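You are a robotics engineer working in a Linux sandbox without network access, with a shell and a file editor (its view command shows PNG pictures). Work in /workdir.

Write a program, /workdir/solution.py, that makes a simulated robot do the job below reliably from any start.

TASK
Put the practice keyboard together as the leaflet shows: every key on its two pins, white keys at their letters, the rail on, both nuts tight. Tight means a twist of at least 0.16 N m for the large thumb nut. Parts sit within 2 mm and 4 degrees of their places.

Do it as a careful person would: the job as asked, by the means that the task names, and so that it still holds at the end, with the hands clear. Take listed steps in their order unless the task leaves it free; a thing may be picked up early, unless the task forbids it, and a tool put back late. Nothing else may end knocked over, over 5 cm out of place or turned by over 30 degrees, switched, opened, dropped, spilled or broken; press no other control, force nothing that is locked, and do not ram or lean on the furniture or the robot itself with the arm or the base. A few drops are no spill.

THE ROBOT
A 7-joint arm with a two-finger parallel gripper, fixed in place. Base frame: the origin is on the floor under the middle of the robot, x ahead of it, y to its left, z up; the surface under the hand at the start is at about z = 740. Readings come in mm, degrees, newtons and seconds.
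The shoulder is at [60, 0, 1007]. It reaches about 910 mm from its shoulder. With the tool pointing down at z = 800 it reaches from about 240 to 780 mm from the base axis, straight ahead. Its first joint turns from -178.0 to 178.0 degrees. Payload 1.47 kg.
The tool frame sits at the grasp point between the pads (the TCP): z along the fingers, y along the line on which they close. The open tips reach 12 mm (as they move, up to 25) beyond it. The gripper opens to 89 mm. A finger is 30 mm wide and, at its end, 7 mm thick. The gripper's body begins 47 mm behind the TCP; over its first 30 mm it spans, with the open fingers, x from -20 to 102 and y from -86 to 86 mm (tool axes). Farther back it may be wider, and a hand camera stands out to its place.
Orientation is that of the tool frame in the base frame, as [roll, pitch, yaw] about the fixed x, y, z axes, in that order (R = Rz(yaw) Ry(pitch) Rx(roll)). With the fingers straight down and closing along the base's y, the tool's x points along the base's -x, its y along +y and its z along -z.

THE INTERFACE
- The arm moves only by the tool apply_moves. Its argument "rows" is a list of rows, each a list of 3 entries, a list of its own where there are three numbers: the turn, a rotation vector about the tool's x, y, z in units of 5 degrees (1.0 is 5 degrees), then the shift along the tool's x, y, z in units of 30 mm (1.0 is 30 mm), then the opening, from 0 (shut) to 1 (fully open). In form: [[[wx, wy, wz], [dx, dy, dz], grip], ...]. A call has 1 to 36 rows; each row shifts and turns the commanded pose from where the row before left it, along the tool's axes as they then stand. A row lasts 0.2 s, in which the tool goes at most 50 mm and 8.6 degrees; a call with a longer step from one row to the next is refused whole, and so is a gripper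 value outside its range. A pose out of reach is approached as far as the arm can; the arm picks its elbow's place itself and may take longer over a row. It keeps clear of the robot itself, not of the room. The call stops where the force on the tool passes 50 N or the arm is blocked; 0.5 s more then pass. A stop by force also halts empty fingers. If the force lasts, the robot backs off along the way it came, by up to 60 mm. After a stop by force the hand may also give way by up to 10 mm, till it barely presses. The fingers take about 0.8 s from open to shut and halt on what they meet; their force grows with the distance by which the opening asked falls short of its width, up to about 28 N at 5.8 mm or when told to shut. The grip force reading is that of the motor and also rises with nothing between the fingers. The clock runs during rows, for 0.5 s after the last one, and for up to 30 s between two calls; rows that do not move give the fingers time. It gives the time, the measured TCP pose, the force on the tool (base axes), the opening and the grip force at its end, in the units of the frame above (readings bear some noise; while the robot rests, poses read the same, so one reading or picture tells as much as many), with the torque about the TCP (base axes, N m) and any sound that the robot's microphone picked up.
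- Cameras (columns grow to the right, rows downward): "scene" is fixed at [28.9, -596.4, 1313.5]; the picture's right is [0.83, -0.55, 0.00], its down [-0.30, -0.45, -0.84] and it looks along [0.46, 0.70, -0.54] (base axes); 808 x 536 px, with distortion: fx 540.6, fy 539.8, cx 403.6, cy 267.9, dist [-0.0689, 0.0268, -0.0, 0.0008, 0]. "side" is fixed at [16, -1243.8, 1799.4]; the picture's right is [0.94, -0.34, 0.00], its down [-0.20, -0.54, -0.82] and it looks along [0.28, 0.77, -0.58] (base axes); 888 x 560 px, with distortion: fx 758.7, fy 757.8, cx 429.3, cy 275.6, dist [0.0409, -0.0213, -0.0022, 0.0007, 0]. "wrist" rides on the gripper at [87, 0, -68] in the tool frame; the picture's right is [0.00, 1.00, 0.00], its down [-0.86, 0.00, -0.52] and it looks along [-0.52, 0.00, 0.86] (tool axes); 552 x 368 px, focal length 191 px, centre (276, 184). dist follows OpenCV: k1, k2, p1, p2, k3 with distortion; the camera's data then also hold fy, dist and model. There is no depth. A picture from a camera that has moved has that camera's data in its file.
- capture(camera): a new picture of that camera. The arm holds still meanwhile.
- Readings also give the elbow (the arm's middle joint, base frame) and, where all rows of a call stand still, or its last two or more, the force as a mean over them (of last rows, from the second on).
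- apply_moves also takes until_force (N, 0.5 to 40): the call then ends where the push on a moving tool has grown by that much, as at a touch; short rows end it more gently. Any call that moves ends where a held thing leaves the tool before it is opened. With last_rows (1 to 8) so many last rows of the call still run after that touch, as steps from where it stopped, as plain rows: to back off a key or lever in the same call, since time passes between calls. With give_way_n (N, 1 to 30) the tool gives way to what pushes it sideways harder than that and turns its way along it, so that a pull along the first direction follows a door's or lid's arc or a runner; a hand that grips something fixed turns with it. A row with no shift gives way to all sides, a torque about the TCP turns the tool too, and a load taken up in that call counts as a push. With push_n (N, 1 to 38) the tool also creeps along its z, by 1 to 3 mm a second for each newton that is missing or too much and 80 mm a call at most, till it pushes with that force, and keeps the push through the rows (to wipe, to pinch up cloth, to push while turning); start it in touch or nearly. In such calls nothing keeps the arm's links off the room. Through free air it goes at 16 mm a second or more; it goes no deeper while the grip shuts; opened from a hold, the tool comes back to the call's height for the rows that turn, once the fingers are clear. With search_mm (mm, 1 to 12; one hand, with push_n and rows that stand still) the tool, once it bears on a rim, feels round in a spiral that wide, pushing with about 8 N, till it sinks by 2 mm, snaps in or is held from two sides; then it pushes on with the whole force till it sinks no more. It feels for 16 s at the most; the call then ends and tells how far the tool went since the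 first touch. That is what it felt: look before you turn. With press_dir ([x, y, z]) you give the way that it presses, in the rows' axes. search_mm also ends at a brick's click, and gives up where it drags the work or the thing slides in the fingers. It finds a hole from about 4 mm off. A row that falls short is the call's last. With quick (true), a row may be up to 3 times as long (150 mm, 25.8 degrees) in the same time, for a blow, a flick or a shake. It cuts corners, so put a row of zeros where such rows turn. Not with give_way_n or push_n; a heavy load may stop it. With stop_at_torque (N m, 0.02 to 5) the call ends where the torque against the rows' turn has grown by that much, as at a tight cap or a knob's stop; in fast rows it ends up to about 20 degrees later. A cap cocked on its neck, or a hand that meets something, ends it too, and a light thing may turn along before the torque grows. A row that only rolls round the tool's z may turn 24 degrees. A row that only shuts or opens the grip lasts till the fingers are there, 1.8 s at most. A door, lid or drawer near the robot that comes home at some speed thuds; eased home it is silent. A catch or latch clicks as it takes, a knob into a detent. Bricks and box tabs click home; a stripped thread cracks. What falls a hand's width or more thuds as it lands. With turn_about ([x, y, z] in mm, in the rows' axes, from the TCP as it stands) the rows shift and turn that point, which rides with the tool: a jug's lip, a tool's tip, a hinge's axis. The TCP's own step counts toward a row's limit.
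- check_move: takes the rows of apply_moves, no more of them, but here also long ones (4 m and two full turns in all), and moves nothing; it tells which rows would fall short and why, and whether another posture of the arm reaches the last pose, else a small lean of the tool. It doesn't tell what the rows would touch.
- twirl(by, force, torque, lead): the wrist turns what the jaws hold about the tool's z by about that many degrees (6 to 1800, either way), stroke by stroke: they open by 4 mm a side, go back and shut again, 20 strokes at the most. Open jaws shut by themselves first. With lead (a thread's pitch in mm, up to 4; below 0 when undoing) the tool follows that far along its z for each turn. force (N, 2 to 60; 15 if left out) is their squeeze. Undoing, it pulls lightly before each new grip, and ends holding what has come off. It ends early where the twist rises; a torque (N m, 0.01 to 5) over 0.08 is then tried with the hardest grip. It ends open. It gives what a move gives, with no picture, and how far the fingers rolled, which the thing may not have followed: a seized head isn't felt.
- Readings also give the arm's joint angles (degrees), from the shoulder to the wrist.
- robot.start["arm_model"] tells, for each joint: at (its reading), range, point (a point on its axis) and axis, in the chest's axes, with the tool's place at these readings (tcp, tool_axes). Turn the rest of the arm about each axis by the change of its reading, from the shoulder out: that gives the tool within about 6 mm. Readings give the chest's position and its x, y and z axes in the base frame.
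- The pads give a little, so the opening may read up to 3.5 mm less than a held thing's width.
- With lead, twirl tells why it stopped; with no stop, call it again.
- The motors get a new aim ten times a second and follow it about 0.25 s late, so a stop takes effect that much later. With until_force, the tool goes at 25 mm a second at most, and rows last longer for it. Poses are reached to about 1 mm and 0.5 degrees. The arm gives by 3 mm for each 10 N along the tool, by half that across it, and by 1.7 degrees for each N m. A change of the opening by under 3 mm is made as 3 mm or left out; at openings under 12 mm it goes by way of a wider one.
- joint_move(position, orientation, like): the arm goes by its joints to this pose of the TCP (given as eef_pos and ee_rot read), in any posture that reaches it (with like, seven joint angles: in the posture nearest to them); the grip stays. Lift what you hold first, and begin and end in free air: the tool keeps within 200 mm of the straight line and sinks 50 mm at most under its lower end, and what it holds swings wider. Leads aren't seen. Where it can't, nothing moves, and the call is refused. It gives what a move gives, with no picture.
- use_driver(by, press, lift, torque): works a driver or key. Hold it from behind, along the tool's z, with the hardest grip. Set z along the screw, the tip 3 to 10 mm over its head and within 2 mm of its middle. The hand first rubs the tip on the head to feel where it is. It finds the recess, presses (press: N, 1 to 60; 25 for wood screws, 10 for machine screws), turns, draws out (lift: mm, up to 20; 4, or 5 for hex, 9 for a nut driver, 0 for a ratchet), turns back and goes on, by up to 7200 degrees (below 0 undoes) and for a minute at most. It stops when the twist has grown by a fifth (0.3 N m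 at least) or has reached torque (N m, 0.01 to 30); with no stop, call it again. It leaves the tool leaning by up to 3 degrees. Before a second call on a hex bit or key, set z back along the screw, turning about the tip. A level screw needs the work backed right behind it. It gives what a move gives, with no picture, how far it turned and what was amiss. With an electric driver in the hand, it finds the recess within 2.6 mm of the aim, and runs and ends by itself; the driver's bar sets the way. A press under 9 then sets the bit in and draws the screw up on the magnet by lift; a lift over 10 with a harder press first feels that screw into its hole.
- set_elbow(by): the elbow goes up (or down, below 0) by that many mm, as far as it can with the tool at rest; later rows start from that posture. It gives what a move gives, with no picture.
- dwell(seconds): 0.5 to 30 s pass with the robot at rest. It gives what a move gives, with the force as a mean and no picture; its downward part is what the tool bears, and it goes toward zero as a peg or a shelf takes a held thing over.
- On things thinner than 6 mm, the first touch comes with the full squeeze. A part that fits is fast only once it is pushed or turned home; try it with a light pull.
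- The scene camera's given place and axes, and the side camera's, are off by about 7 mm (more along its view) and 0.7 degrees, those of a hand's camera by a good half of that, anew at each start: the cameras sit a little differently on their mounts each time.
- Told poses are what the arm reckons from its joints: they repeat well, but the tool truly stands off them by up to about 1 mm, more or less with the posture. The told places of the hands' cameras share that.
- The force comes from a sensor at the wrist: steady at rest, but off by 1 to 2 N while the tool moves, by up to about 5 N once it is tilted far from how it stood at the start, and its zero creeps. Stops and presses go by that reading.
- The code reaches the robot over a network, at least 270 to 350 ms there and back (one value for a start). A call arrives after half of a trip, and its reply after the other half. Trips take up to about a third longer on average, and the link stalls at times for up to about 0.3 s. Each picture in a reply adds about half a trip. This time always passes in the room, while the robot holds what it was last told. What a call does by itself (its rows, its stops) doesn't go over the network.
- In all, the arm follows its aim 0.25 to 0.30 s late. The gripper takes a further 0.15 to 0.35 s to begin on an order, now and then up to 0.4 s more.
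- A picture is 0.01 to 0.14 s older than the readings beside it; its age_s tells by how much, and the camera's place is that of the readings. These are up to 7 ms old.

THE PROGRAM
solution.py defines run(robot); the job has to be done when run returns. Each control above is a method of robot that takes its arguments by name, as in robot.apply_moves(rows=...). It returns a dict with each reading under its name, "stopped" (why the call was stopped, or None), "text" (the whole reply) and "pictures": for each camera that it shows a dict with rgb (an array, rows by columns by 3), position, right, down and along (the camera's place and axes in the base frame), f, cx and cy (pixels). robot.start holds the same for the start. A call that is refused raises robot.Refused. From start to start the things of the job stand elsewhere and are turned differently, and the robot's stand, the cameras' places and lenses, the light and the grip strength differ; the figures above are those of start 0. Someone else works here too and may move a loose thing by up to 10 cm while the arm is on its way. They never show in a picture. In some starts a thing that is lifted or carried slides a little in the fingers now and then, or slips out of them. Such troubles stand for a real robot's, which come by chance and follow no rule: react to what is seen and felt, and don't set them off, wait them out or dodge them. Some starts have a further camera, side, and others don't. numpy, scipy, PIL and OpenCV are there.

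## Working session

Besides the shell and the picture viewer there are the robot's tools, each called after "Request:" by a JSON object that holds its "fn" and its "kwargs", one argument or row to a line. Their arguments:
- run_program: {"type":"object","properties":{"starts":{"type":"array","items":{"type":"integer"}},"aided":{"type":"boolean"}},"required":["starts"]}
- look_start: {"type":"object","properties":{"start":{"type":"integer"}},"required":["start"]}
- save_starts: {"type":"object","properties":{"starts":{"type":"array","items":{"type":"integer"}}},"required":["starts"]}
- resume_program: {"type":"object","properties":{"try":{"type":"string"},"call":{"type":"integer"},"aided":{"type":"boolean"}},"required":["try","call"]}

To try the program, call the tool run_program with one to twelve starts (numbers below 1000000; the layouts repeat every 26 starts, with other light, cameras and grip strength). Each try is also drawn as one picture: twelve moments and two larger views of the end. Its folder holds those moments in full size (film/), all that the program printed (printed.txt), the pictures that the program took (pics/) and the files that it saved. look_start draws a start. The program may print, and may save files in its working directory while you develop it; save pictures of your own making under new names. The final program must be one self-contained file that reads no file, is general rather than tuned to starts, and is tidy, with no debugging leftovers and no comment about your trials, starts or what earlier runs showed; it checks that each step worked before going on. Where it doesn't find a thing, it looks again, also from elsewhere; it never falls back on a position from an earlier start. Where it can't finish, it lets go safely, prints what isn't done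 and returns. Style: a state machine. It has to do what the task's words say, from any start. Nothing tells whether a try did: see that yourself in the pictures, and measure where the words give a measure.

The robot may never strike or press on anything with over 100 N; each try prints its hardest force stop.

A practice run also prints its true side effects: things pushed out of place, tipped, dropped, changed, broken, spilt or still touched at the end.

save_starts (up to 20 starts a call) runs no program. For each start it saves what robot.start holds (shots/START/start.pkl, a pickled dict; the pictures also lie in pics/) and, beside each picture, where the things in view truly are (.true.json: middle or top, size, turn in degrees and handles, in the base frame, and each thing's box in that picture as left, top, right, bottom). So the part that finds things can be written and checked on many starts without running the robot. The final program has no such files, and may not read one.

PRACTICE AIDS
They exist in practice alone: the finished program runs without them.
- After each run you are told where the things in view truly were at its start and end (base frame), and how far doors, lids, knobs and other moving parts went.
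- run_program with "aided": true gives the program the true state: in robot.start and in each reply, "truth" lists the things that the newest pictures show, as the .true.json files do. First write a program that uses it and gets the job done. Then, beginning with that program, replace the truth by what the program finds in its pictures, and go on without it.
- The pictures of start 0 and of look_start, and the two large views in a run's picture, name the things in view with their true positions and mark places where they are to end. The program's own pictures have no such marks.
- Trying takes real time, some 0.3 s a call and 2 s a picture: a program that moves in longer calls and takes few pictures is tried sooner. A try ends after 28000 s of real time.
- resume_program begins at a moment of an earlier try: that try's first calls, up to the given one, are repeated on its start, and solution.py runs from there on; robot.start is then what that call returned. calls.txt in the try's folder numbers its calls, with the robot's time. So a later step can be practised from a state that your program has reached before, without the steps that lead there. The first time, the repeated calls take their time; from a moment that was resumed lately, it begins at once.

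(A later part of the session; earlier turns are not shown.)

View /workdir/v/a.png

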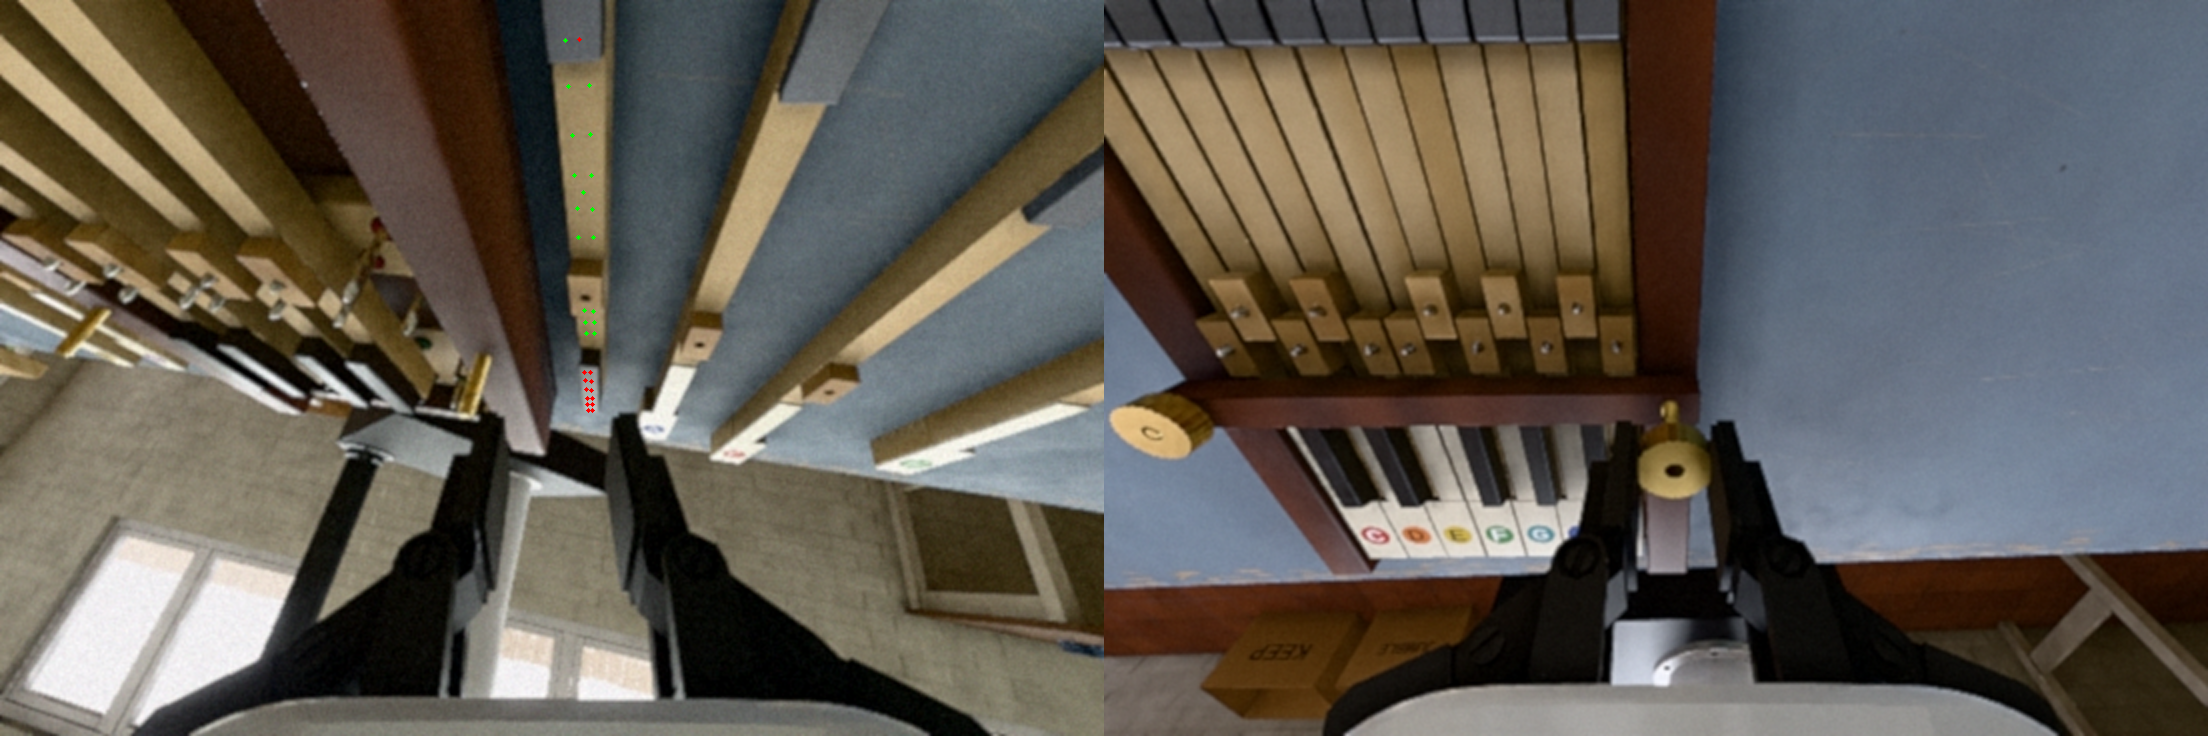

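```bash
cd /workdir/dev; wc -l src/*; cat src/a_geometry.py src/b_models.py
```

```text
   91 src/a_geometry.py
  271 src/b_models.py
  351 src/c_view.py
  169 src/d_arm.py
  283 src/e_plan.py
  331 src/f_job.py
 1496 total
"""Puts the practice keyboard together: black keys, white keys, the stop rail and the two thumb nuts.

Everything is found with the wrist camera. Parts are spotted by their colours and then measured by fitting
the edges of a model to the picture. Lengths are in mm and angles in degrees; poses are 4 x 4 matrices.
"""
import math
from collections import Counter
from dataclasses import dataclass, field, replace
from enum import Enum, auto
from functools import cached_property, lru_cache
from itertools import product

import cv2
import numpy as np
from scipy.spatial.transform import Rotation

# ---------------------------------------------------------------------------------------------- geometry

X, Y, Z = np.eye(3)
TABLE_Z = 740.0
FULL_OPENING, TIP, FINGER_HALF = 88.8, 25.4, 15.0


def pose(position=(0, 0, 0), axes=np.eye(3)):
    result = np.eye(4)
    result[:3, :3], result[:3, 3] = axes, position
    return result


def shift(x=0.0, y=0.0, z=0.0):
    return pose((x, y, z))


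def turn(axis, degrees):
    return pose(axes=Rotation.from_rotvec(np.multiply(axis, degrees), degrees=True).as_matrix())


def twist(step):
    """The pose for a shift and a rotation vector, given as six numbers."""
    return pose(step[:3], Rotation.from_rotvec(step[3:], degrees=True).as_matrix())


def between(a, b):
    """The shift and the rotation vector that lead from pose a to pose b, in a's axes."""
    step = inverse(a) @ b
    return np.r_[step[:3, 3], Rotation.from_matrix(step[:3, :3]).as_rotvec(degrees=True)]


def inverse(p):
    return pose(-p[:3, :3].T @ p[:3, 3], p[:3, :3].T)


def place(p, points):
    return np.asarray(points, float) @ p[:3, :3].T + p[:3, 3]


def heading(p):
    return math.degrees(math.atan2(p[1, 0], p[0, 0]))


def wrap(degrees):
    return (degrees + 180) % 360 - 180


def on_table(x, y, degrees=0.0):
    return shift(x, y, TABLE_Z) @ turn(Z, degrees)


def flat(p):
    """The nearest pose that stands level on the table."""
    return on_table(*p[:2, 3], heading(p))


def raised(p, height):
    return shift(z=height) @ p


def grid(xs, ys, zs):
    return np.array([(x, y, z) for x in np.atleast_1d(xs) for y in np.atleast_1d(ys) for z in np.atleast_1d(zs)], float)


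def corners(box):
    return grid(*zip(*box))


DOWN = turn(X, 180)


def tips_at(x, y, z, spin=0.0, pitch=0.0, roll=0.0):
    """A pose of the tool with its fingertips round a point. A pitch above 0 lifts the camera."""
    return shift(x, y, z) @ turn(Z, spin) @ DOWN @ turn(Y, pitch) @ turn(X, roll) @ shift(z=-TIP)


# ------------------------------------------------------------------------------------------------ models
# In the frame and in a key, x runs from the front to the back, y to the left and z up from the underside.
# A key's origin lies under its balance hole. The rail lies along its own x.

RED, GREEN, BLUE = np.eye(3)
GREY = np.ones(3) / 3
ALWAYS, FACING, OUTLINE = 0, 1, -1
TABLE, WOOD, SHADE, IVORY, BLACK, LEAD, MAHOGANY, FELT, BRASS = (1 << bit for bit in range(9))
DARK = BLACK | LEAD | SHADE


@dataclass(eq=False)
class Model:
    """edges: rows of point, tangent, outward normal, the colour in which the inside is brighter, and when it shows.
    patches: groups of points, each with the colours expected there; a search starts from the first point.
    boxes: the solid, each box as its lowest and highest corner. turns: the headings that look different."""
    edges: np.ndarray
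    patches: list
    boxes: list
    turns: float = 360.0

    @cached_property
    def core(self):
        """Points along the middle of the boxes."""
        return np.vstack([grid(np.arange(low[0] + 4, high[0], 8), (low[1] + high[1]) / 2, (low[2] + high[2]) / 2)
                          for low, high in self.boxes])


def line(a, b, outward, colour, count, shows=ALWAYS):
    a, b = np.array(a, float), np.array(b, float)
    points = a + np.outer((np.arange(count) + 0.5) / count, b - a)
    return np.c_[points, np.tile(np.r_[(b - a) / np.linalg.norm(b - a), outward, colour, shows], (count, 1))]


def ring(centre, radius, colour, count=12, shows=ALWAYS):
    angles = (np.arange(count) + 0.5) * 2 * np.pi / count
    outward = np.c_[np.cos(angles), np.sin(angles), np.zeros(count)]
    return np.c_[centre + radius * outward, np.cross(Z, outward), outward, np.tile(np.r_[colour, shows], (count, 1))]


def sides(front, back, half, z, colour, count, middle=0.0, shows=ALWAYS):
    return np.vstack([line((front, middle + s * half, z), (back, middle + s * half, z), s * Y, colour, count, shows)
                      for s in (1, -1)])


def across(x, half, z, outward, colour, count, middle=0.0, shows=ALWAYS):
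    return line((x, middle - half, z), (x, middle + half, z), outward * X, colour, count, shows)


def moved(at, edges):
    points, tangents, normals, looks = np.hsplit(edges, [3, 6, 9])
    return np.c_[place(at, points), tangents @ at[:3, :3].T, normals @ at[:3, :3].T, looks]


@dataclass(frozen=True)
class Seat:
    """Where a key belongs: its balance pin, and its front pin."""
    letter: str
    x: float
    y: float
    front_x: float
    front_y: float


SHARP = "black"
BLACK_SEATS = [Seat(SHARP, 27.5, y, -66.5, y) for y in (61.1, 32.9, -8.39, -35.25, -62.11)]
WHITE_SEATS = [Seat(letter, 11.5, y, -110.5, 70.5 - 23.5 * i)
               for i, (letter, y) in enumerate(zip("CDEFGAB", (75.2, 47.0, 18.8, 5.04, -21.82, -48.68, -75.54)))]
HEAD_OFFSET = {seat.letter: seat.front_y - seat.y for seat in WHITE_SEATS}
LETTER_HUE = dict(C=(-8, 21), D=(26, 12), E=(54, 15), F=(128, 38), G=(191, 22), A=(230, 16), B=(280, 32))
DISC_X = -123.6
KEY_WIDTH = 12.4
KEY_REST = 27.5
PIN_TOP = 59.0
CHEEK_TOP = 51.0
STUD_X, STUD_Y, STUD_TOP = -11.6, 96.1, 77.0
RAIL_LENGTH, RAIL_WIDTH, RAIL_HEIGHT = 216.0, 15.0, 14.0
NUT_RADIUS, NUT_HEIGHT, NUT_BORE, NUT_LEAD = 12.5, 12.0, 6.0, 1.0
COLLAR_RADIUS, COLLAR_HEIGHT = 7.5, 3.0
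LEAFLET_HALF, LEAFLET_LEAN = 213.0, 30.0


def frame_model():
    seats = BLACK_SEATS + WHITE_SEATS
    edges = [ring((s.front_x, s.front_y, 19.06), 6.07, -RED) for s in seats]
    edges += [ring((s.x, s.y, 27.23), 5.05, -GREEN) for s in seats]
    for front, back, z in ((-124.2, -53.1, 17.0), (1.5, 37.1, 25.5)):
        edges += [across(front, 75, z, -1, GREEN, 24), across(back, 75, z, 1, GREEN, 24)]
    edges += [across(135.7, 75, 25.6, 1, GREEN - RED, 24), across(-146.5, 75, 33.2, -1, RED - BLUE, 24, shows=OUTLINE)]
    edges.append(sides(-138, 138, 107.6, CHEEK_TOP, RED - BLUE, 40, shows=OUTLINE))
    for s in (1, -1):
        edges += [across(end * 146.6, 8, CHEEK_TOP, end, RED - BLUE, 6, s * 96, OUTLINE) for end in (1, -1)]
    row = np.linspace(-60, 60, 7)
    patches = [(grid(122, np.roll(row, 4), 27), FELT), (grid(-89, row, 18), WOOD | IVORY | SHADE),
               (grid((-20, 70), row, 10), MAHOGANY | BLACK),
               (grid(np.linspace(-130, 130, 6), 96, CHEEK_TOP), MAHOGANY),
               (grid(np.linspace(-130, 130, 6), -96, CHEEK_TOP), MAHOGANY)]
    boxes = [((-146, 85, 0), (146, 107, 51)), ((-146, -107, 0), (146, -85, 51)),
             ((-146, -85, 0), (-140, 85, 33)), ((138, -85, 0), (146, 85, 33)), ((-140, -85, 0), (138, 85, 8))]
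    boxes += [((STUD_X - 3, y - 3, 51), (STUD_X + 3, y + 3, STUD_TOP)) for y in (STUD_Y, -STUD_Y)]
    return Model(np.vstack(edges), patches, boxes)


def assembly_model(frame, parts):
    """The frame with the parts on it, given as (pose, model) pairs. Keys hide its felt, so it is spotted by its cheeks."""
    edges = [frame.edges] + [moved(at, model.edges) for at, model in parts]
    boxes = frame.boxes + [np.sort(place(at, box), axis=0) for at, model in parts for box in model.boxes]
    length = np.roll(np.linspace(-138, 138, 7), 4)
    patches = [(grid(length, s * 96, CHEEK_TOP), MAHOGANY) for s in (1, -1)]
    patches += [(grid(length, (-135, 135), 30), ~MAHOGANY)]
    patches += [(grid(s * np.array([162, 170]), (-96, 96), 40), ~MAHOGANY) for s in (1, -1)]
    return Model(np.vstack(edges), patches, boxes)


def key_model(letter):
    half = KEY_WIDTH / 2
    lead, tail = (76.4, 110) if letter == SHARP else (92.5, 126)
    edges = [sides(17, lead - 4, half, 18, RED, 20), sides(-11, 11, half - 0.1, 26.8, RED, 6),
             ring((0, 0, 26.8), 2.0, -RED), across(lead, 4, 18, -1, BLUE - RED, 8, shows=FACING),
             across(lead, 4, 23, -1, BLUE - RED, 8, shows=OUTLINE)]
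    boxes = [((-12, -5.5, 0), (12, 5.5, 26)), ((lead + 1, -5, 0), (tail - 4, 5, 22))]
    patches = [(np.vstack([(40, 0, 18), grid(np.linspace(22, lead - 7, 5), (-2.5, 2.5), 18)]), WOOD),
               (grid(lead + np.array([4, 15, 26]), (-1.5, 1.5), 23), LEAD)]
    if letter == SHARP:
        edges += [sides(-46, -17, half, 18, RED, 8), across(-50, 3.5, 18, 1, -RED, 8, shows=FACING),
                  across(-50, 3.5, 31, 1, -RED, 8, shows=OUTLINE)]
        boxes += [((-110, -5.5, 0), (tail, 5.5, 17)), ((-108, -4.5, 0), (-51, 4.5, 30))]
        patches += [(grid((-38, -29, -20), (-2, 2), 18), WOOD),
                    (grid((-54, -64, -75), (-1.5, 1.5), 31), DARK),
                    (grid((-86, -95, -104), (-1.5, 1.5), 31), DARK)]
    else:
        head = HEAD_OFFSET[letter]
        edges += [sides(-92, -34, half, 19.5, GREEN, 16), across(-32.4, 4, 19.5, 1, BLUE, 8),
                  sides(-143, -97, 11.3, 19.5, GREEN, 12, head), across(-145.5, 9, 19.5, -1, GREEN, 6, head),
                  ring((DISC_X, head, 19.5), 7.8, -1.5 * GREY)]
        boxes += [((-96, -5.5, 0), (tail, 5.5, 17)), ((-144, head - 10.5, 0), (-96, head + 10.5, 18.5))]
        patches += [(grid(np.linspace(-90, -36, 5), (-2.5, 2.5), 19.5), IVORY),
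                    (grid((-141, -136, -108, -101), (head - 3, head + 3), 19.5), IVORY)]
    return Model(np.vstack(edges), patches, boxes)


def fallen_key_model(letter, side):
    """A key on its side, with its top toward that side of y and the middle of its stick over x."""
    def along(front, back, height, z, colour, count, shows=ALWAYS):
        y = side * (height - 9)
        return line((front, y, z), (back, y, z), np.sign(y) * Y, colour, count, shows)

    def box(front, back, heights, low=0.0, high=KEY_WIDTH - 0.7):
        return np.sort([(front, side * (heights[0] - 9), low), (back, side * (heights[1] - 9), high)], axis=0)

    top = KEY_WIDTH
    front, lead, tail = (-110, 76.4, 110) if letter == SHARP else (-145, 92.5, 126)
    edges = [along(-92, tail - 2, 0, top, RED, 30), along(15, lead - 4, 18, top, RED, 14),
             along(-11, 11, 26.8, top, RED, 8), across(tail, 8, top, 1, RED, 8)]
    edges += [across(end * 12, 3, top, end, RED, 6, side * 13.5) for end in (1, -1)]
    boxes = [box(max(front, -110), tail - 1, (0.5, 17.3)), box(-11.5, 11.5, (17, 26))]
    patches = [(np.vstack([(40, 0, top), grid(np.linspace(-85, tail - 8, 8), (-4, 4), top)]), WOOD),
               (grid((-7, 0, 7), side * np.array([12.5, 14.5]), top), WOOD),
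               (grid((front - 16, front - 10, tail + 10, tail + 16), (-4, 4), top / 2), ~WOOD)]
    if letter == SHARP:
        edges += [along(-106, -15, 18, top, RED, 16), across(front, 8, top, -1, RED, 8)]
        boxes.append(box(-108, -51, (17, 30), 1.5, top - 1.5))
        patches.append((grid(np.linspace(-100, -58, 4), side * np.array([13, 17]), top - 1.5), DARK))
    else:
        head = top / 2 + 11.3 - side * HEAD_OFFSET[letter]
        edges += [along(-90, -35, 19.5, top, GREEN, 10), along(-143, -98, 0, head, RED, 8),
                  along(-143, -98, 19.5, head, GREEN, 8), across(front, 8, head, -1, RED, 8)]
        boxes.append(box(-144, -97, (0.5, 18.5), head - 22.6, head - 0.7))
        patches.append((grid(np.linspace(-138, -102, 4), (-4, 4), head), WOOD))
    return Model(np.vstack(edges), patches, boxes)


def rail_model(fallen=False):
    """Where the rail has fallen on its side, its holes look sideways."""
    end, half, top = (RAIL_LENGTH / 2, RAIL_HEIGHT / 2, RAIL_WIDTH) if fallen else (RAIL_LENGTH / 2, RAIL_WIDTH / 2, RAIL_HEIGHT)
    edges = [sides(2 - end, end - 2, half, top, RED - BLUE, 30, shows=OUTLINE)]
    edges.append(sides(2 - end, end - 2, half, 0, RED - BLUE, 15, shows=FACING))
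    for s in (1, -1):
        edges += [across(s * end, 6, top, s, RED - BLUE, 5, shows=OUTLINE), across(s * end, 6, 0, s, RED - BLUE, 5, shows=FACING)]
        edges += [] if fallen else [ring((s * STUD_Y, 0, top), 3.5, -2 * RED)]
    patches = [(grid((0, -20, 20, -40, 40), (0, -3, 3), top), MAHOGANY)]
    patches += [(grid(s * np.array([60, 75, 88, 104]), (-3, 3), top), MAHOGANY) for s in (1, -1)]
    patches += [(grid(np.linspace(-95, 95, 8), s * 22, top / 2), TABLE | WOOD | IVORY) for s in (1, -1)]
    patches += [(grid(s * np.array([118, 124]), (-3, 3), top / 2), ~MAHOGANY) for s in (1, -1)]
    return Model(np.vstack(edges), patches, [((1 - end, 0.6 - half, 0.3), (end - 1, half - 0.6, top - 0.6))], 180.0)


def nut_model(flipped=False):
    """The nut stands on its collar. Where it is flipped, the collar shows on top."""
    top, rim = (0, 0, NUT_HEIGHT), (0, 0, NUT_HEIGHT - COLLAR_HEIGHT * flipped)
    edges = [ring(rim, NUT_RADIUS, RED - BLUE, 28, OUTLINE), ring(rim, NUT_RADIUS, RED, 14, FACING), ring(top, 2.95, -RED, 16)]
    if flipped:
        edges += [ring(top, COLLAR_RADIUS, RED, 14, FACING), ring(rim, COLLAR_RADIUS, -RED, 14, FACING)]
    patches = [(ring(rim, 8, RED)[:, :3], BRASS | WOOD),
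               (ring((0, 0, NUT_HEIGHT / 2), 22, RED)[:, :3], ~(BRASS | WOOD | SHADE))]
    return Model(np.vstack(edges), patches, [((-8, -8, 0.5), (8, 8, rim[2] - 0.5))], 1.0)


def nut_on_edge_model():
    """The nut standing on its rim like a wheel, with its collar toward +y."""
    def arc(y, radius, outward):
        edges = moved(shift(0, y, NUT_RADIUS) @ turn(X, 90), ring((0, 0, 0), radius, RED - BLUE, 32, OUTLINE))
        edges[:, 6:9] = outward * Y
        return edges[edges[:, 2] > NUT_RADIUS + 0.4 * radius]

    half = NUT_HEIGHT / 2
    edges = [arc(-half, NUT_RADIUS, -1), arc(half, COLLAR_RADIUS, 1)]
    edges += [across(s * NUT_RADIUS, 3.5, NUT_RADIUS, s, RED - BLUE, 4, -1.5) for s in (1, -1)]
    patches = [(grid((0, -4, 4, -8, 8), (-1.5, -3.5, 0.5), 22), BRASS | WOOD | SHADE),
               (grid((-10, 0, 10), (-17, 17), NUT_RADIUS), TABLE), (grid((-22, 22), (-4, 0, 4), NUT_RADIUS), TABLE)]
    return Model(np.vstack(edges), patches, [((-8, 0.5 - half, 0.5), (8, half - COLLAR_HEIGHT - 0.5, 21))])


def leaflet_model():
    """The leaflet leans back on its foot. Its origin is the middle of its lower edge."""
    half, row, up = LEAFLET_HALF, np.roll(np.linspace(-195, 195, 13), 7), turn(Y, LEAFLET_LEAN)[:3, 2]
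    edges = [across(0, half - 5, 0, -1, RED, 40)]
    edges += [line(s * half * Y, s * half * Y + 120 * up, s * Y, RED, 10) for s in (1, -1)]
    patches = [(grid(2, row, 5), IVORY), (grid(-12, row, 0), ~IVORY)]
    for s in (1, -1):
        patches += [(grid(2, s * np.array([190, 197, 204]), 5), IVORY), (grid(0, s * np.array([220, 227, 234]), 0), TABLE)]
    return Model(np.vstack(edges), patches, [])


@dataclass(eq=False)
class Posture:
    """A way in which a part can lie on the table. The model shows it so, and stands off a level pose by base.
    Fingers that close across it, at any of the places along it, meet its width.
    turnings: the ways to bring it nearer upright, each as the tool's pose on it, the width that the fingers
    meet there, and the turn that the tool then makes."""
    model: Model
    width: float
    places: tuple = (0,)
    turnings: list = field(default_factory=list)
    base: np.ndarray = field(default_factory=pose)


def key_postures(letter):
    """A fallen key is taken by the two ends of its button and swung up. A white one rests on its head and its tail."""
    postures = [Posture(key_model(letter), KEY_WIDTH, (0, -30, 30, -60, 60))]
    for side in (1, -1):
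        slope = 0.0 if letter == SHARP else (5.1 + side * HEAD_OFFSET[letter]) / 222
        swing_up = tips_at(0, side * 25.3, 4.5 - 60 * slope, side * 90, -10), 24.0, turn(Y, 75)
        postures.append(Posture(fallen_key_model(letter, side), 18.0, (30, -30, 50), [swing_up],
                                shift(z=126 * slope) @ turn(Y, math.degrees(slope))))
    return postures


def rail_postures():
    """A fallen rail is taken by its upper edge and rolled till it tips onto the next face."""
    places = (0, -30, 30, -60, 60)
    rolls = [(tips_at(0, 0, 10.8, spin), RAIL_HEIGHT, turn(X, roll)) for spin in (0, 180) for roll in (55, -55)]
    return [Posture(rail_model(), RAIL_WIDTH, places), Posture(rail_model(fallen=True), RAIL_HEIGHT, places, rolls)]


def nut_postures():
    """A flipped nut is stood on its rim, and from there it is tipped onto its collar."""
    stand = [(turn(Z, spin) @ tips_at(8.8, 0, 15.4, 0, 63), 2 * NUT_RADIUS, turn(Y, -82)) for spin in range(0, 360, 30)]
    tip = [(tips_at(0, 0, 16, spin), NUT_HEIGHT, turn(X, roll)) for spin, roll in ((0, -42), (180, 42))]
    return [Posture(nut_model(), 2 * NUT_RADIUS), Posture(nut_model(flipped=True), 2 * NUT_RADIUS, turnings=stand),
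            Posture(nut_on_edge_model(), NUT_HEIGHT, turnings=tip)]


FRAME, LEAFLET = frame_model(), leaflet_model()
LEAFLET_BODY = replace(LEAFLET, boxes=[((-2, -LEAFLET_HALF - 1, 0), (165, LEAFLET_HALF + 1, 320))])
RAIL, NUT = "rail", "nut"
UPRIGHT, ON_EDGE = 0, 2
POSTURES = {RAIL: rail_postures(), NUT: nut_postures(), **{letter: key_postures(letter) for letter in [SHARP, *HEAD_OFFSET]}}
MODELS = {name: postures[UPRIGHT].model for name, postures in POSTURES.items()}
```

```bash
cd /workdir/dev; cat src/f_job.py
```

```text
# --------------------------------------------------------------------------------------------------- job

TIGHTENING_TORQUE, PROOF_TORQUE = 0.25, 0.2
MOST_GRASPS, MOST_SURVEYS, MOST_INSERTIONS = 24, 3, 12
AIMS = ((0, 0), (0, 0), (0.7, 0), (-0.7, 0), (0, 0.7), (0, -0.7))


class State(Enum):
    FIND_FRAME = auto()
    CALIBRATE = auto()
    SURVEY = auto()
    CHOOSE = auto()
    APPROACH = auto()
    LOOK_AROUND = auto()
    PICK = auto()
    SET_DOWN = auto()
    CARRY = auto()
    ALIGN = auto()
    FOLLOW_FRAME = auto()
    PUT_ON = auto()
    TIGHTEN = auto()
    CHECK = auto()
    RETAKE = auto()
    RETREAT = auto()
    END = auto()


class Job:
    """The state machine. Each state is the method of that name, and gives the state that comes next."""

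    def __init__(self, robot):
        self.robot, self.arm = robot, Arm(robot)
        self.bench = Bench(self.arm.kinematics)
        self.todo, self.spent = leaflet_steps(), Counter()
        self.grasp, self.holding, self.release, self.let_go, self.tight = None, False, None, None, False

    def run(self, state=State.FIND_FRAME):
        while state is not State.END:
            self.spent[state] += 1
            try:
                state = getattr(self, state.name.lower())()
            except self.robot.Refused as refusal:
                print(f"The robot refused a move: {refusal}")
                state = State.END if self.spent[State.RETREAT] > 1 else State.RETREAT

    @property
    def step(self):
        return self.todo[0]

    @property
    def held(self):
        """The pose of the part in the hand."""
        return self.arm.tool @ inverse(self.grasp.hold)

    # ---- moves that several states make

    def travel(self, target, opening=FULL_OPENING):
        """Takes the empty hand to a pose over the table."""
        arm = self.arm
        arm.rise(TRAVEL)
        arm.asked = opening
        over = raised(target, max(0.0, TABLE_Z + TRAVEL - target[2, 3]))
        return arm.move(*self.bench.route(arm.aim, over, max(arm.opening, opening)), target) and arm.swing(target)

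    def view_pose(self, x, y, height, pitch):
        """A pose to look down from, given in the frame's axes and drawn toward the robot as far as need be."""
        at = self.bench.frame @ shift(x, y, height) @ DOWN @ turn(Y, pitch)
        inward = (self.arm.kinematics.shoulder - at[:3, 3]) * (1, 1, 0)
        for _ in range(20):
            if self.arm.kinematics.reaches(at):
                break
            at = shift(*(0.025 * inward)) @ at
        return at

    def bring(self, target):
        """Lifts the held part and takes it over the table to a pose. Tells whether it is still held."""
        arm, grasp = self.arm, self.grasp
        load = place(inverse(grasp.hold), outline(grasp.part.model, 20))
        up = raised(arm.aim, CARRY - (self.held[2, 3] - TABLE_Z))
        over = raised(target, CARRY - (target[2, 3] - TABLE_Z)) @ grasp.hold
        arrived = arm.move(up, *self.bench.route(up, over, grasp.width, load), target @ grasp.hold, step=35)
        log("  brought", arrived, arm.opening, arm.force, between(self.bench.frame, self.held)[:3])
        return self.still_holding()

    def still_holding(self):
        if "left the tool" in (self.arm.reading["stopped"] or ""):
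            self.arm.wait()
        self.holding = self.arm.opening > self.grasp.width - 4
        return self.holding

    def take_hold(self):
        """Shuts the fingers. If they don't meet the part's width, they open again."""
        arm, grasp = self.arm, self.grasp
        opening = arm.asked
        arm.grip(0)
        log("  grip", arm.opening, arm.reading["grip_force"], arm.force)
        self.holding = abs(arm.opening - grasp.width) < 3
        if not self.holding:
            arm.grip(opening)
        return self.holding

    def open_hand(self, gap):
        self.holding = False
        self.arm.grip(self.grasp.width + gap)

    # ---- finding things

    def find_frame(self):
        arm, kinematics = self.arm, self.arm.kinematics
        for azimuth in (kinematics.azimuth(arm.tool), 0, 40, -40, 80, -80):
            arm.swing(on_table(*kinematics.shoulder[:2], azimuth) @ shift(380, 0, 340) @ DOWN @ turn(Y, 28))
            for self.bench.frame in search(arm.look(), FRAME, most=1):
                arm.move(self.view_pose(0, 0, 220, 20))
                self.bench.frame = find_frame(arm.look(), FRAME)
                if self.bench.frame is not None:
                    return State.CALIBRATE
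        return State.RETREAT

    def calibrate(self):
        """Finds where the camera truly sits on the hand, from views of the frame with the hand turned three ways."""
        arm, views = self.arm, []
        for x, y, spin in ((-20, 20, 90), (30, 0, 0), (-20, -20, -90), (-40, 0, 0)):
            arm.move(self.bench.frame @ shift(x, y, 130) @ turn(Z, spin) @ DOWN)
            views.append(arm.look())
        found = fit(views, FRAME, self.bench.frame, (8, 8, 0, 0.1, 0.1, 2), (12, 9, 6, 4, 2.5, 1.5, 1.5),
                    mount=NOMINAL_MOUNT, mount_spread=(5, 5, 5, 0.7, 0.7, 0.7))
        log("  cal", round(found.match, 2), round(found.lengthwise, 2), between(NOMINAL_MOUNT, found.mount), found.at[:3, 3], heading(found.at))
        if min(found.match, found.lengthwise) < 0.6:
            arm.rise(300)
            return State.FIND_FRAME if self.spent[State.CALIBRATE] < 3 else State.RETREAT
        arm.mount, self.bench.frame = found.mount, flat(found.at)
        return State.SURVEY

    def survey(self):
        """Looks over the whole table, each time from another height."""
        arm, bench = self.arm, self.bench
        if self.spent[State.SURVEY] > MOST_SURVEYS:
            return State.RETREAT
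        height, pitch = ((270, 26), (340, 32), (230, 15))[self.spent[State.SURVEY] - 1]
        bench.mistaken.clear()
        for y in (0, 200, 430, -200, -430):
            self.travel(self.view_pose(0, y, height + 40 * (y == 0), pitch))
            view = arm.look()
            if bench.leaflet is None:
                bench.leaflet = find_leaflet(view)
            bench.note(view, self.step.name)
        log("  leaflet", None if bench.leaflet is None else between(bench.frame, bench.leaflet)[[0, 1, 5]].round())
        log("  ", *[f"{p.name}{'~' * p.lie}{between(bench.frame, p.at)[[0, 1, 5]].round().astype(int).tolist()}{p.trust:.1f}" for p in bench.parts])
        return State.CHOOSE

    def look_around(self):
        """Looks at the table near the hand, where something isn't as it was."""
        x, y = between(self.bench.frame, self.arm.aim)[:2]
        self.travel(self.view_pose(min(x, 60) - 20, y, 260, 24))
        self.bench.note(self.arm.look(), self.step.name)
        log("  ", *[f"{p.name}{'~' * p.lie}{between(self.bench.frame, p.at)[[0, 1, 5]].round().astype(int).tolist()}{p.trust:.1f}" for p in self.bench.parts])
        return State.CHOOSE

    # ---- taking a part

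    def choose(self):
        if not self.todo or self.spent[State.CHOOSE] > MOST_GRASPS:
            return State.RETREAT
        parts = self.bench.parts
        named = [part for part in parts if part.name == self.step.name]
        unread = [part for part in parts if part.name is None and self.step.name in HEAD_OFFSET]
        self.grasp = self.bench.plan_grasp(named or unread, self.step)
        if self.grasp:
            log("  grasp", self.grasp.rank, self.grasp.part.lie, between(DOWN, self.grasp.hold), between(self.bench.frame, self.grasp.part.at)[[0, 1, 5]])
        return State.APPROACH if self.grasp else State.SURVEY

    def approach(self):
        grasp, lie = self.grasp, self.grasp.part.lie
        if not (self.travel(raised(grasp.tool, HOVER), grasp.opening + 12) and self.bench.confirm(self.arm.look(), grasp.part)):
            return State.LOOK_AROUND
        grasp.direct &= grasp.part.name is not None
        as_planned = grasp.part.name in (self.step.name, None) and grasp.part.lie == lie
        return State.PICK if as_planned and np.linalg.norm(between(self.arm.aim, grasp.tool)[3:]) < 20 else State.CHOOSE

    def pick(self):
        arm, grasp = self.arm, self.grasp
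        arm.asked = grasp.opening
        reached = arm.move(raised(grasp.tool, 35)) and arm.swing(raised(grasp.tool, 33), keep_posture=True) \
            and arm.feel(grasp.tool, 6, 5)
        log("  down", reached, between(grasp.tool, arm.tool), arm.opening)
        if not (reached and self.bench.track(arm.look(), grasp.part, 0.6) and self.take_hold()):
            return State.LOOK_AROUND
        self.bench.parts.remove(grasp.part)
        self.let_go, self.tight = None, False
        miss = between(grasp.tool, arm.tool)
        grasp.hold = grasp.hold @ shift(miss[0], 0, miss[2]) @ turn(Y, miss[4])
        return State.CARRY if grasp.direct else State.SET_DOWN

    def set_down(self):
        """Lays the held part on a clear spot: turned nearer upright, or as it lay, to be taken with a better grasp."""
        arm, grasp, bench = self.arm, self.grasp, self.bench
        for attempt in range(3):
            spot = bench.free_spot(grasp, self.step) if attempt < 2 else None
            spot = grasp.part.at if spot is None else spot
            if not self.bring(raised(spot, 36)):
                return State.LOOK_AROUND
            arm.feel(raised(spot, -6) @ grasp.hold, 3, 2.5)
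            log("  set", between(bench.frame, spot)[[0, 1, 5]], between(spot, self.held), self.held[2, 3] - spot[2, 3], arm.force, arm.opening)
            if self.held[2, 3] < spot[2, 3] + 8:
                break
            bench.free[bench.cells(replace(grasp.part, at=spot).footprint())] = False
        self.open_hand(7 if grasp.turning is None else 4)
        arm.move(arm.aim @ shift(z=-25), step=10)
        if grasp.turning is not None:
            return State.LOOK_AROUND
        bench.parts.append(replace(grasp.part, at=spot))
        return State.CHOOSE

    # ---- putting it on

    def carry(self):
        grasp, step = self.grasp, self.step
        if step.name in (RAIL, NUT):
            spin = turn(Z, heading(grasp.hold))
            grasp.part.at, grasp.hold = grasp.part.at @ spin, inverse(spin) @ grasp.hold
        if self.bring(self.bench.frame @ step.above(10)):
            return State.ALIGN
        return State.LOOK_AROUND if self.let_go is None else State.CHECK

    def align(self):
        """Measures the held part and the frame in one picture."""
        grasp, step = self.grasp, self.step
        if self.spent[State.ALIGN] > MOST_INSERTIONS:
            return State.RETREAT
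        view = self.arm.look()
        held = find_held(view, step.model, view.tool @ inverse(grasp.hold))
        log("  hand", between(view.tool @ inverse(grasp.hold), held.at), round(held.match, 2), round(held.lengthwise, 2), held.count)
        if held.match + held.lengthwise < 1.05:
            return State.SET_DOWN
        grasp.hold = inverse(held.at) @ view.tool
        if not step.suits(grasp.hold):
            return State.SET_DOWN
        frame = self.bench.measure_frame(view, [(held.at, step.model)])
        if frame is None:
            return State.FOLLOW_FRAME
        self.release = frame @ shift(*AIMS[self.spent[State.PUT_ON] % len(AIMS)]) @ step.release
        return State.PUT_ON

    def follow_frame(self):
        """Looks for a frame that has been moved, with the part still in the hand."""
        arm, bench = self.arm, self.bench
        for x, height in ((-20, 190), (-60, 250), (20, 250)):
            arm.rise(TRAVEL + 20)
            arm.move(self.view_pose(x, 0, height, 0), step=35)
            if not self.still_holding():
                return State.LOOK_AROUND
            turned = heading(bench.frame)
            frame = find_frame(arm.look(), bench.assembly, (turned - 45, turned + 45), [(self.held, self.step.model)])
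            if frame is not None:
                bench.frame = frame
                return State.CARRY
        return State.RETREAT

    def put_on(self):
        """Lowers the part over its pin or studs. Where it bears on their tips, it is twisted or felt round."""
        arm, hold, step, release = self.arm, self.grasp.hold, self.step, self.release
        self.let_go = release @ hold
        arm.swing(raised(release, step.top + 6 - step.release[2, 3]) @ hold, keep_posture=True)
        log("  over", between(release, self.held))
        arm.feel(release @ hold, 4 if step.name == NUT else 6, 2.5)
        log("  insert", between(release, self.held), arm.force, arm.reading["torque"], arm.opening)
        if between(release, self.held)[2] > 2 and self.still_holding():
            if step.name == NUT:
                arm.screw(self.held, 64, 4)
            else:
                arm.search(6, 3)
            log("  search", between(release, self.held), arm.force, arm.reading["torque"], arm.opening)
        if not self.still_holding():
            return State.CHECK
        miss = between(release, self.held)
        if np.linalg.norm(miss[:2]) < 4 and (-4.5 < miss[2] < 2 if step.name == NUT else miss[2] < 3):
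            self.let_go = arm.tool
            self.open_hand(8 if step.name == NUT else 5)
            return State.TIGHTEN if step.name == NUT else State.CHECK
        arm.move(raised(arm.aim, step.top + 10 - (self.held[2, 3] - TABLE_Z)), step=10)
        return State.CARRY

    def tighten(self):
        """Runs the nut down its stud with the tool centred on it, turns it tight, and tries whether it stays put."""
        arm = self.arm
        nut = self.let_go @ inverse(self.grasp.hold)
        arm.move(raised(flat(nut), nut[2, 3] - TABLE_Z + self.step.grip_z + TIP) @ turn(Z, heading(self.grasp.hold)) @ DOWN, step=10)
        for _ in range(4):
            if arm.twirl(1800, TIGHTENING_TORQUE) or arm.reading["stopped"]:
                break
        self.tight = arm.twirl(90, PROOF_TORQUE) and arm.reading["fingers rolled"] < 45
        return State.CHECK

    def check(self):
        """Looks whether the part sits in its place; if not at first, then once more from higher up."""
        arm, bench, step = self.arm, self.bench, self.step
        for lift in (45, 40):
            arm.move(raised(arm.aim, lift), step=20)
            arm.grip(40)
            if bench.is_seated(arm.look(), step) and (self.tight or step.name != NUT):
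                bench.add(self.todo.pop(0))
                self.spent.clear()
                return State.CHOOSE
        return State.RETAKE if self.let_go is not None and self.spent[State.RETAKE] < 3 else State.LOOK_AROUND

    def retake(self):
        """Goes back to a part that was let go of but isn't seated."""
        arm, step = self.arm, self.step
        arm.grip(self.grasp.width + (8 if step.name == NUT else 5))
        arm.move(raised(self.let_go, 25))
        arm.feel(self.let_go, 6, 4)
        if not self.take_hold():
            return State.LOOK_AROUND
        if step.name == NUT:
            return State.TIGHTEN
        arm.move(raised(arm.aim, step.top + 10 - step.release[2, 3]), step=10)
        return State.CARRY

    def retreat(self):
        if self.holding and self.spent[State.RETREAT] == 1:
            self.set_down()
        self.arm.rise(250)
        for step in self.todo:
            print(f"Not done: {step.title}")
        return State.END


def run(robot):
    Job(robot).run()
```

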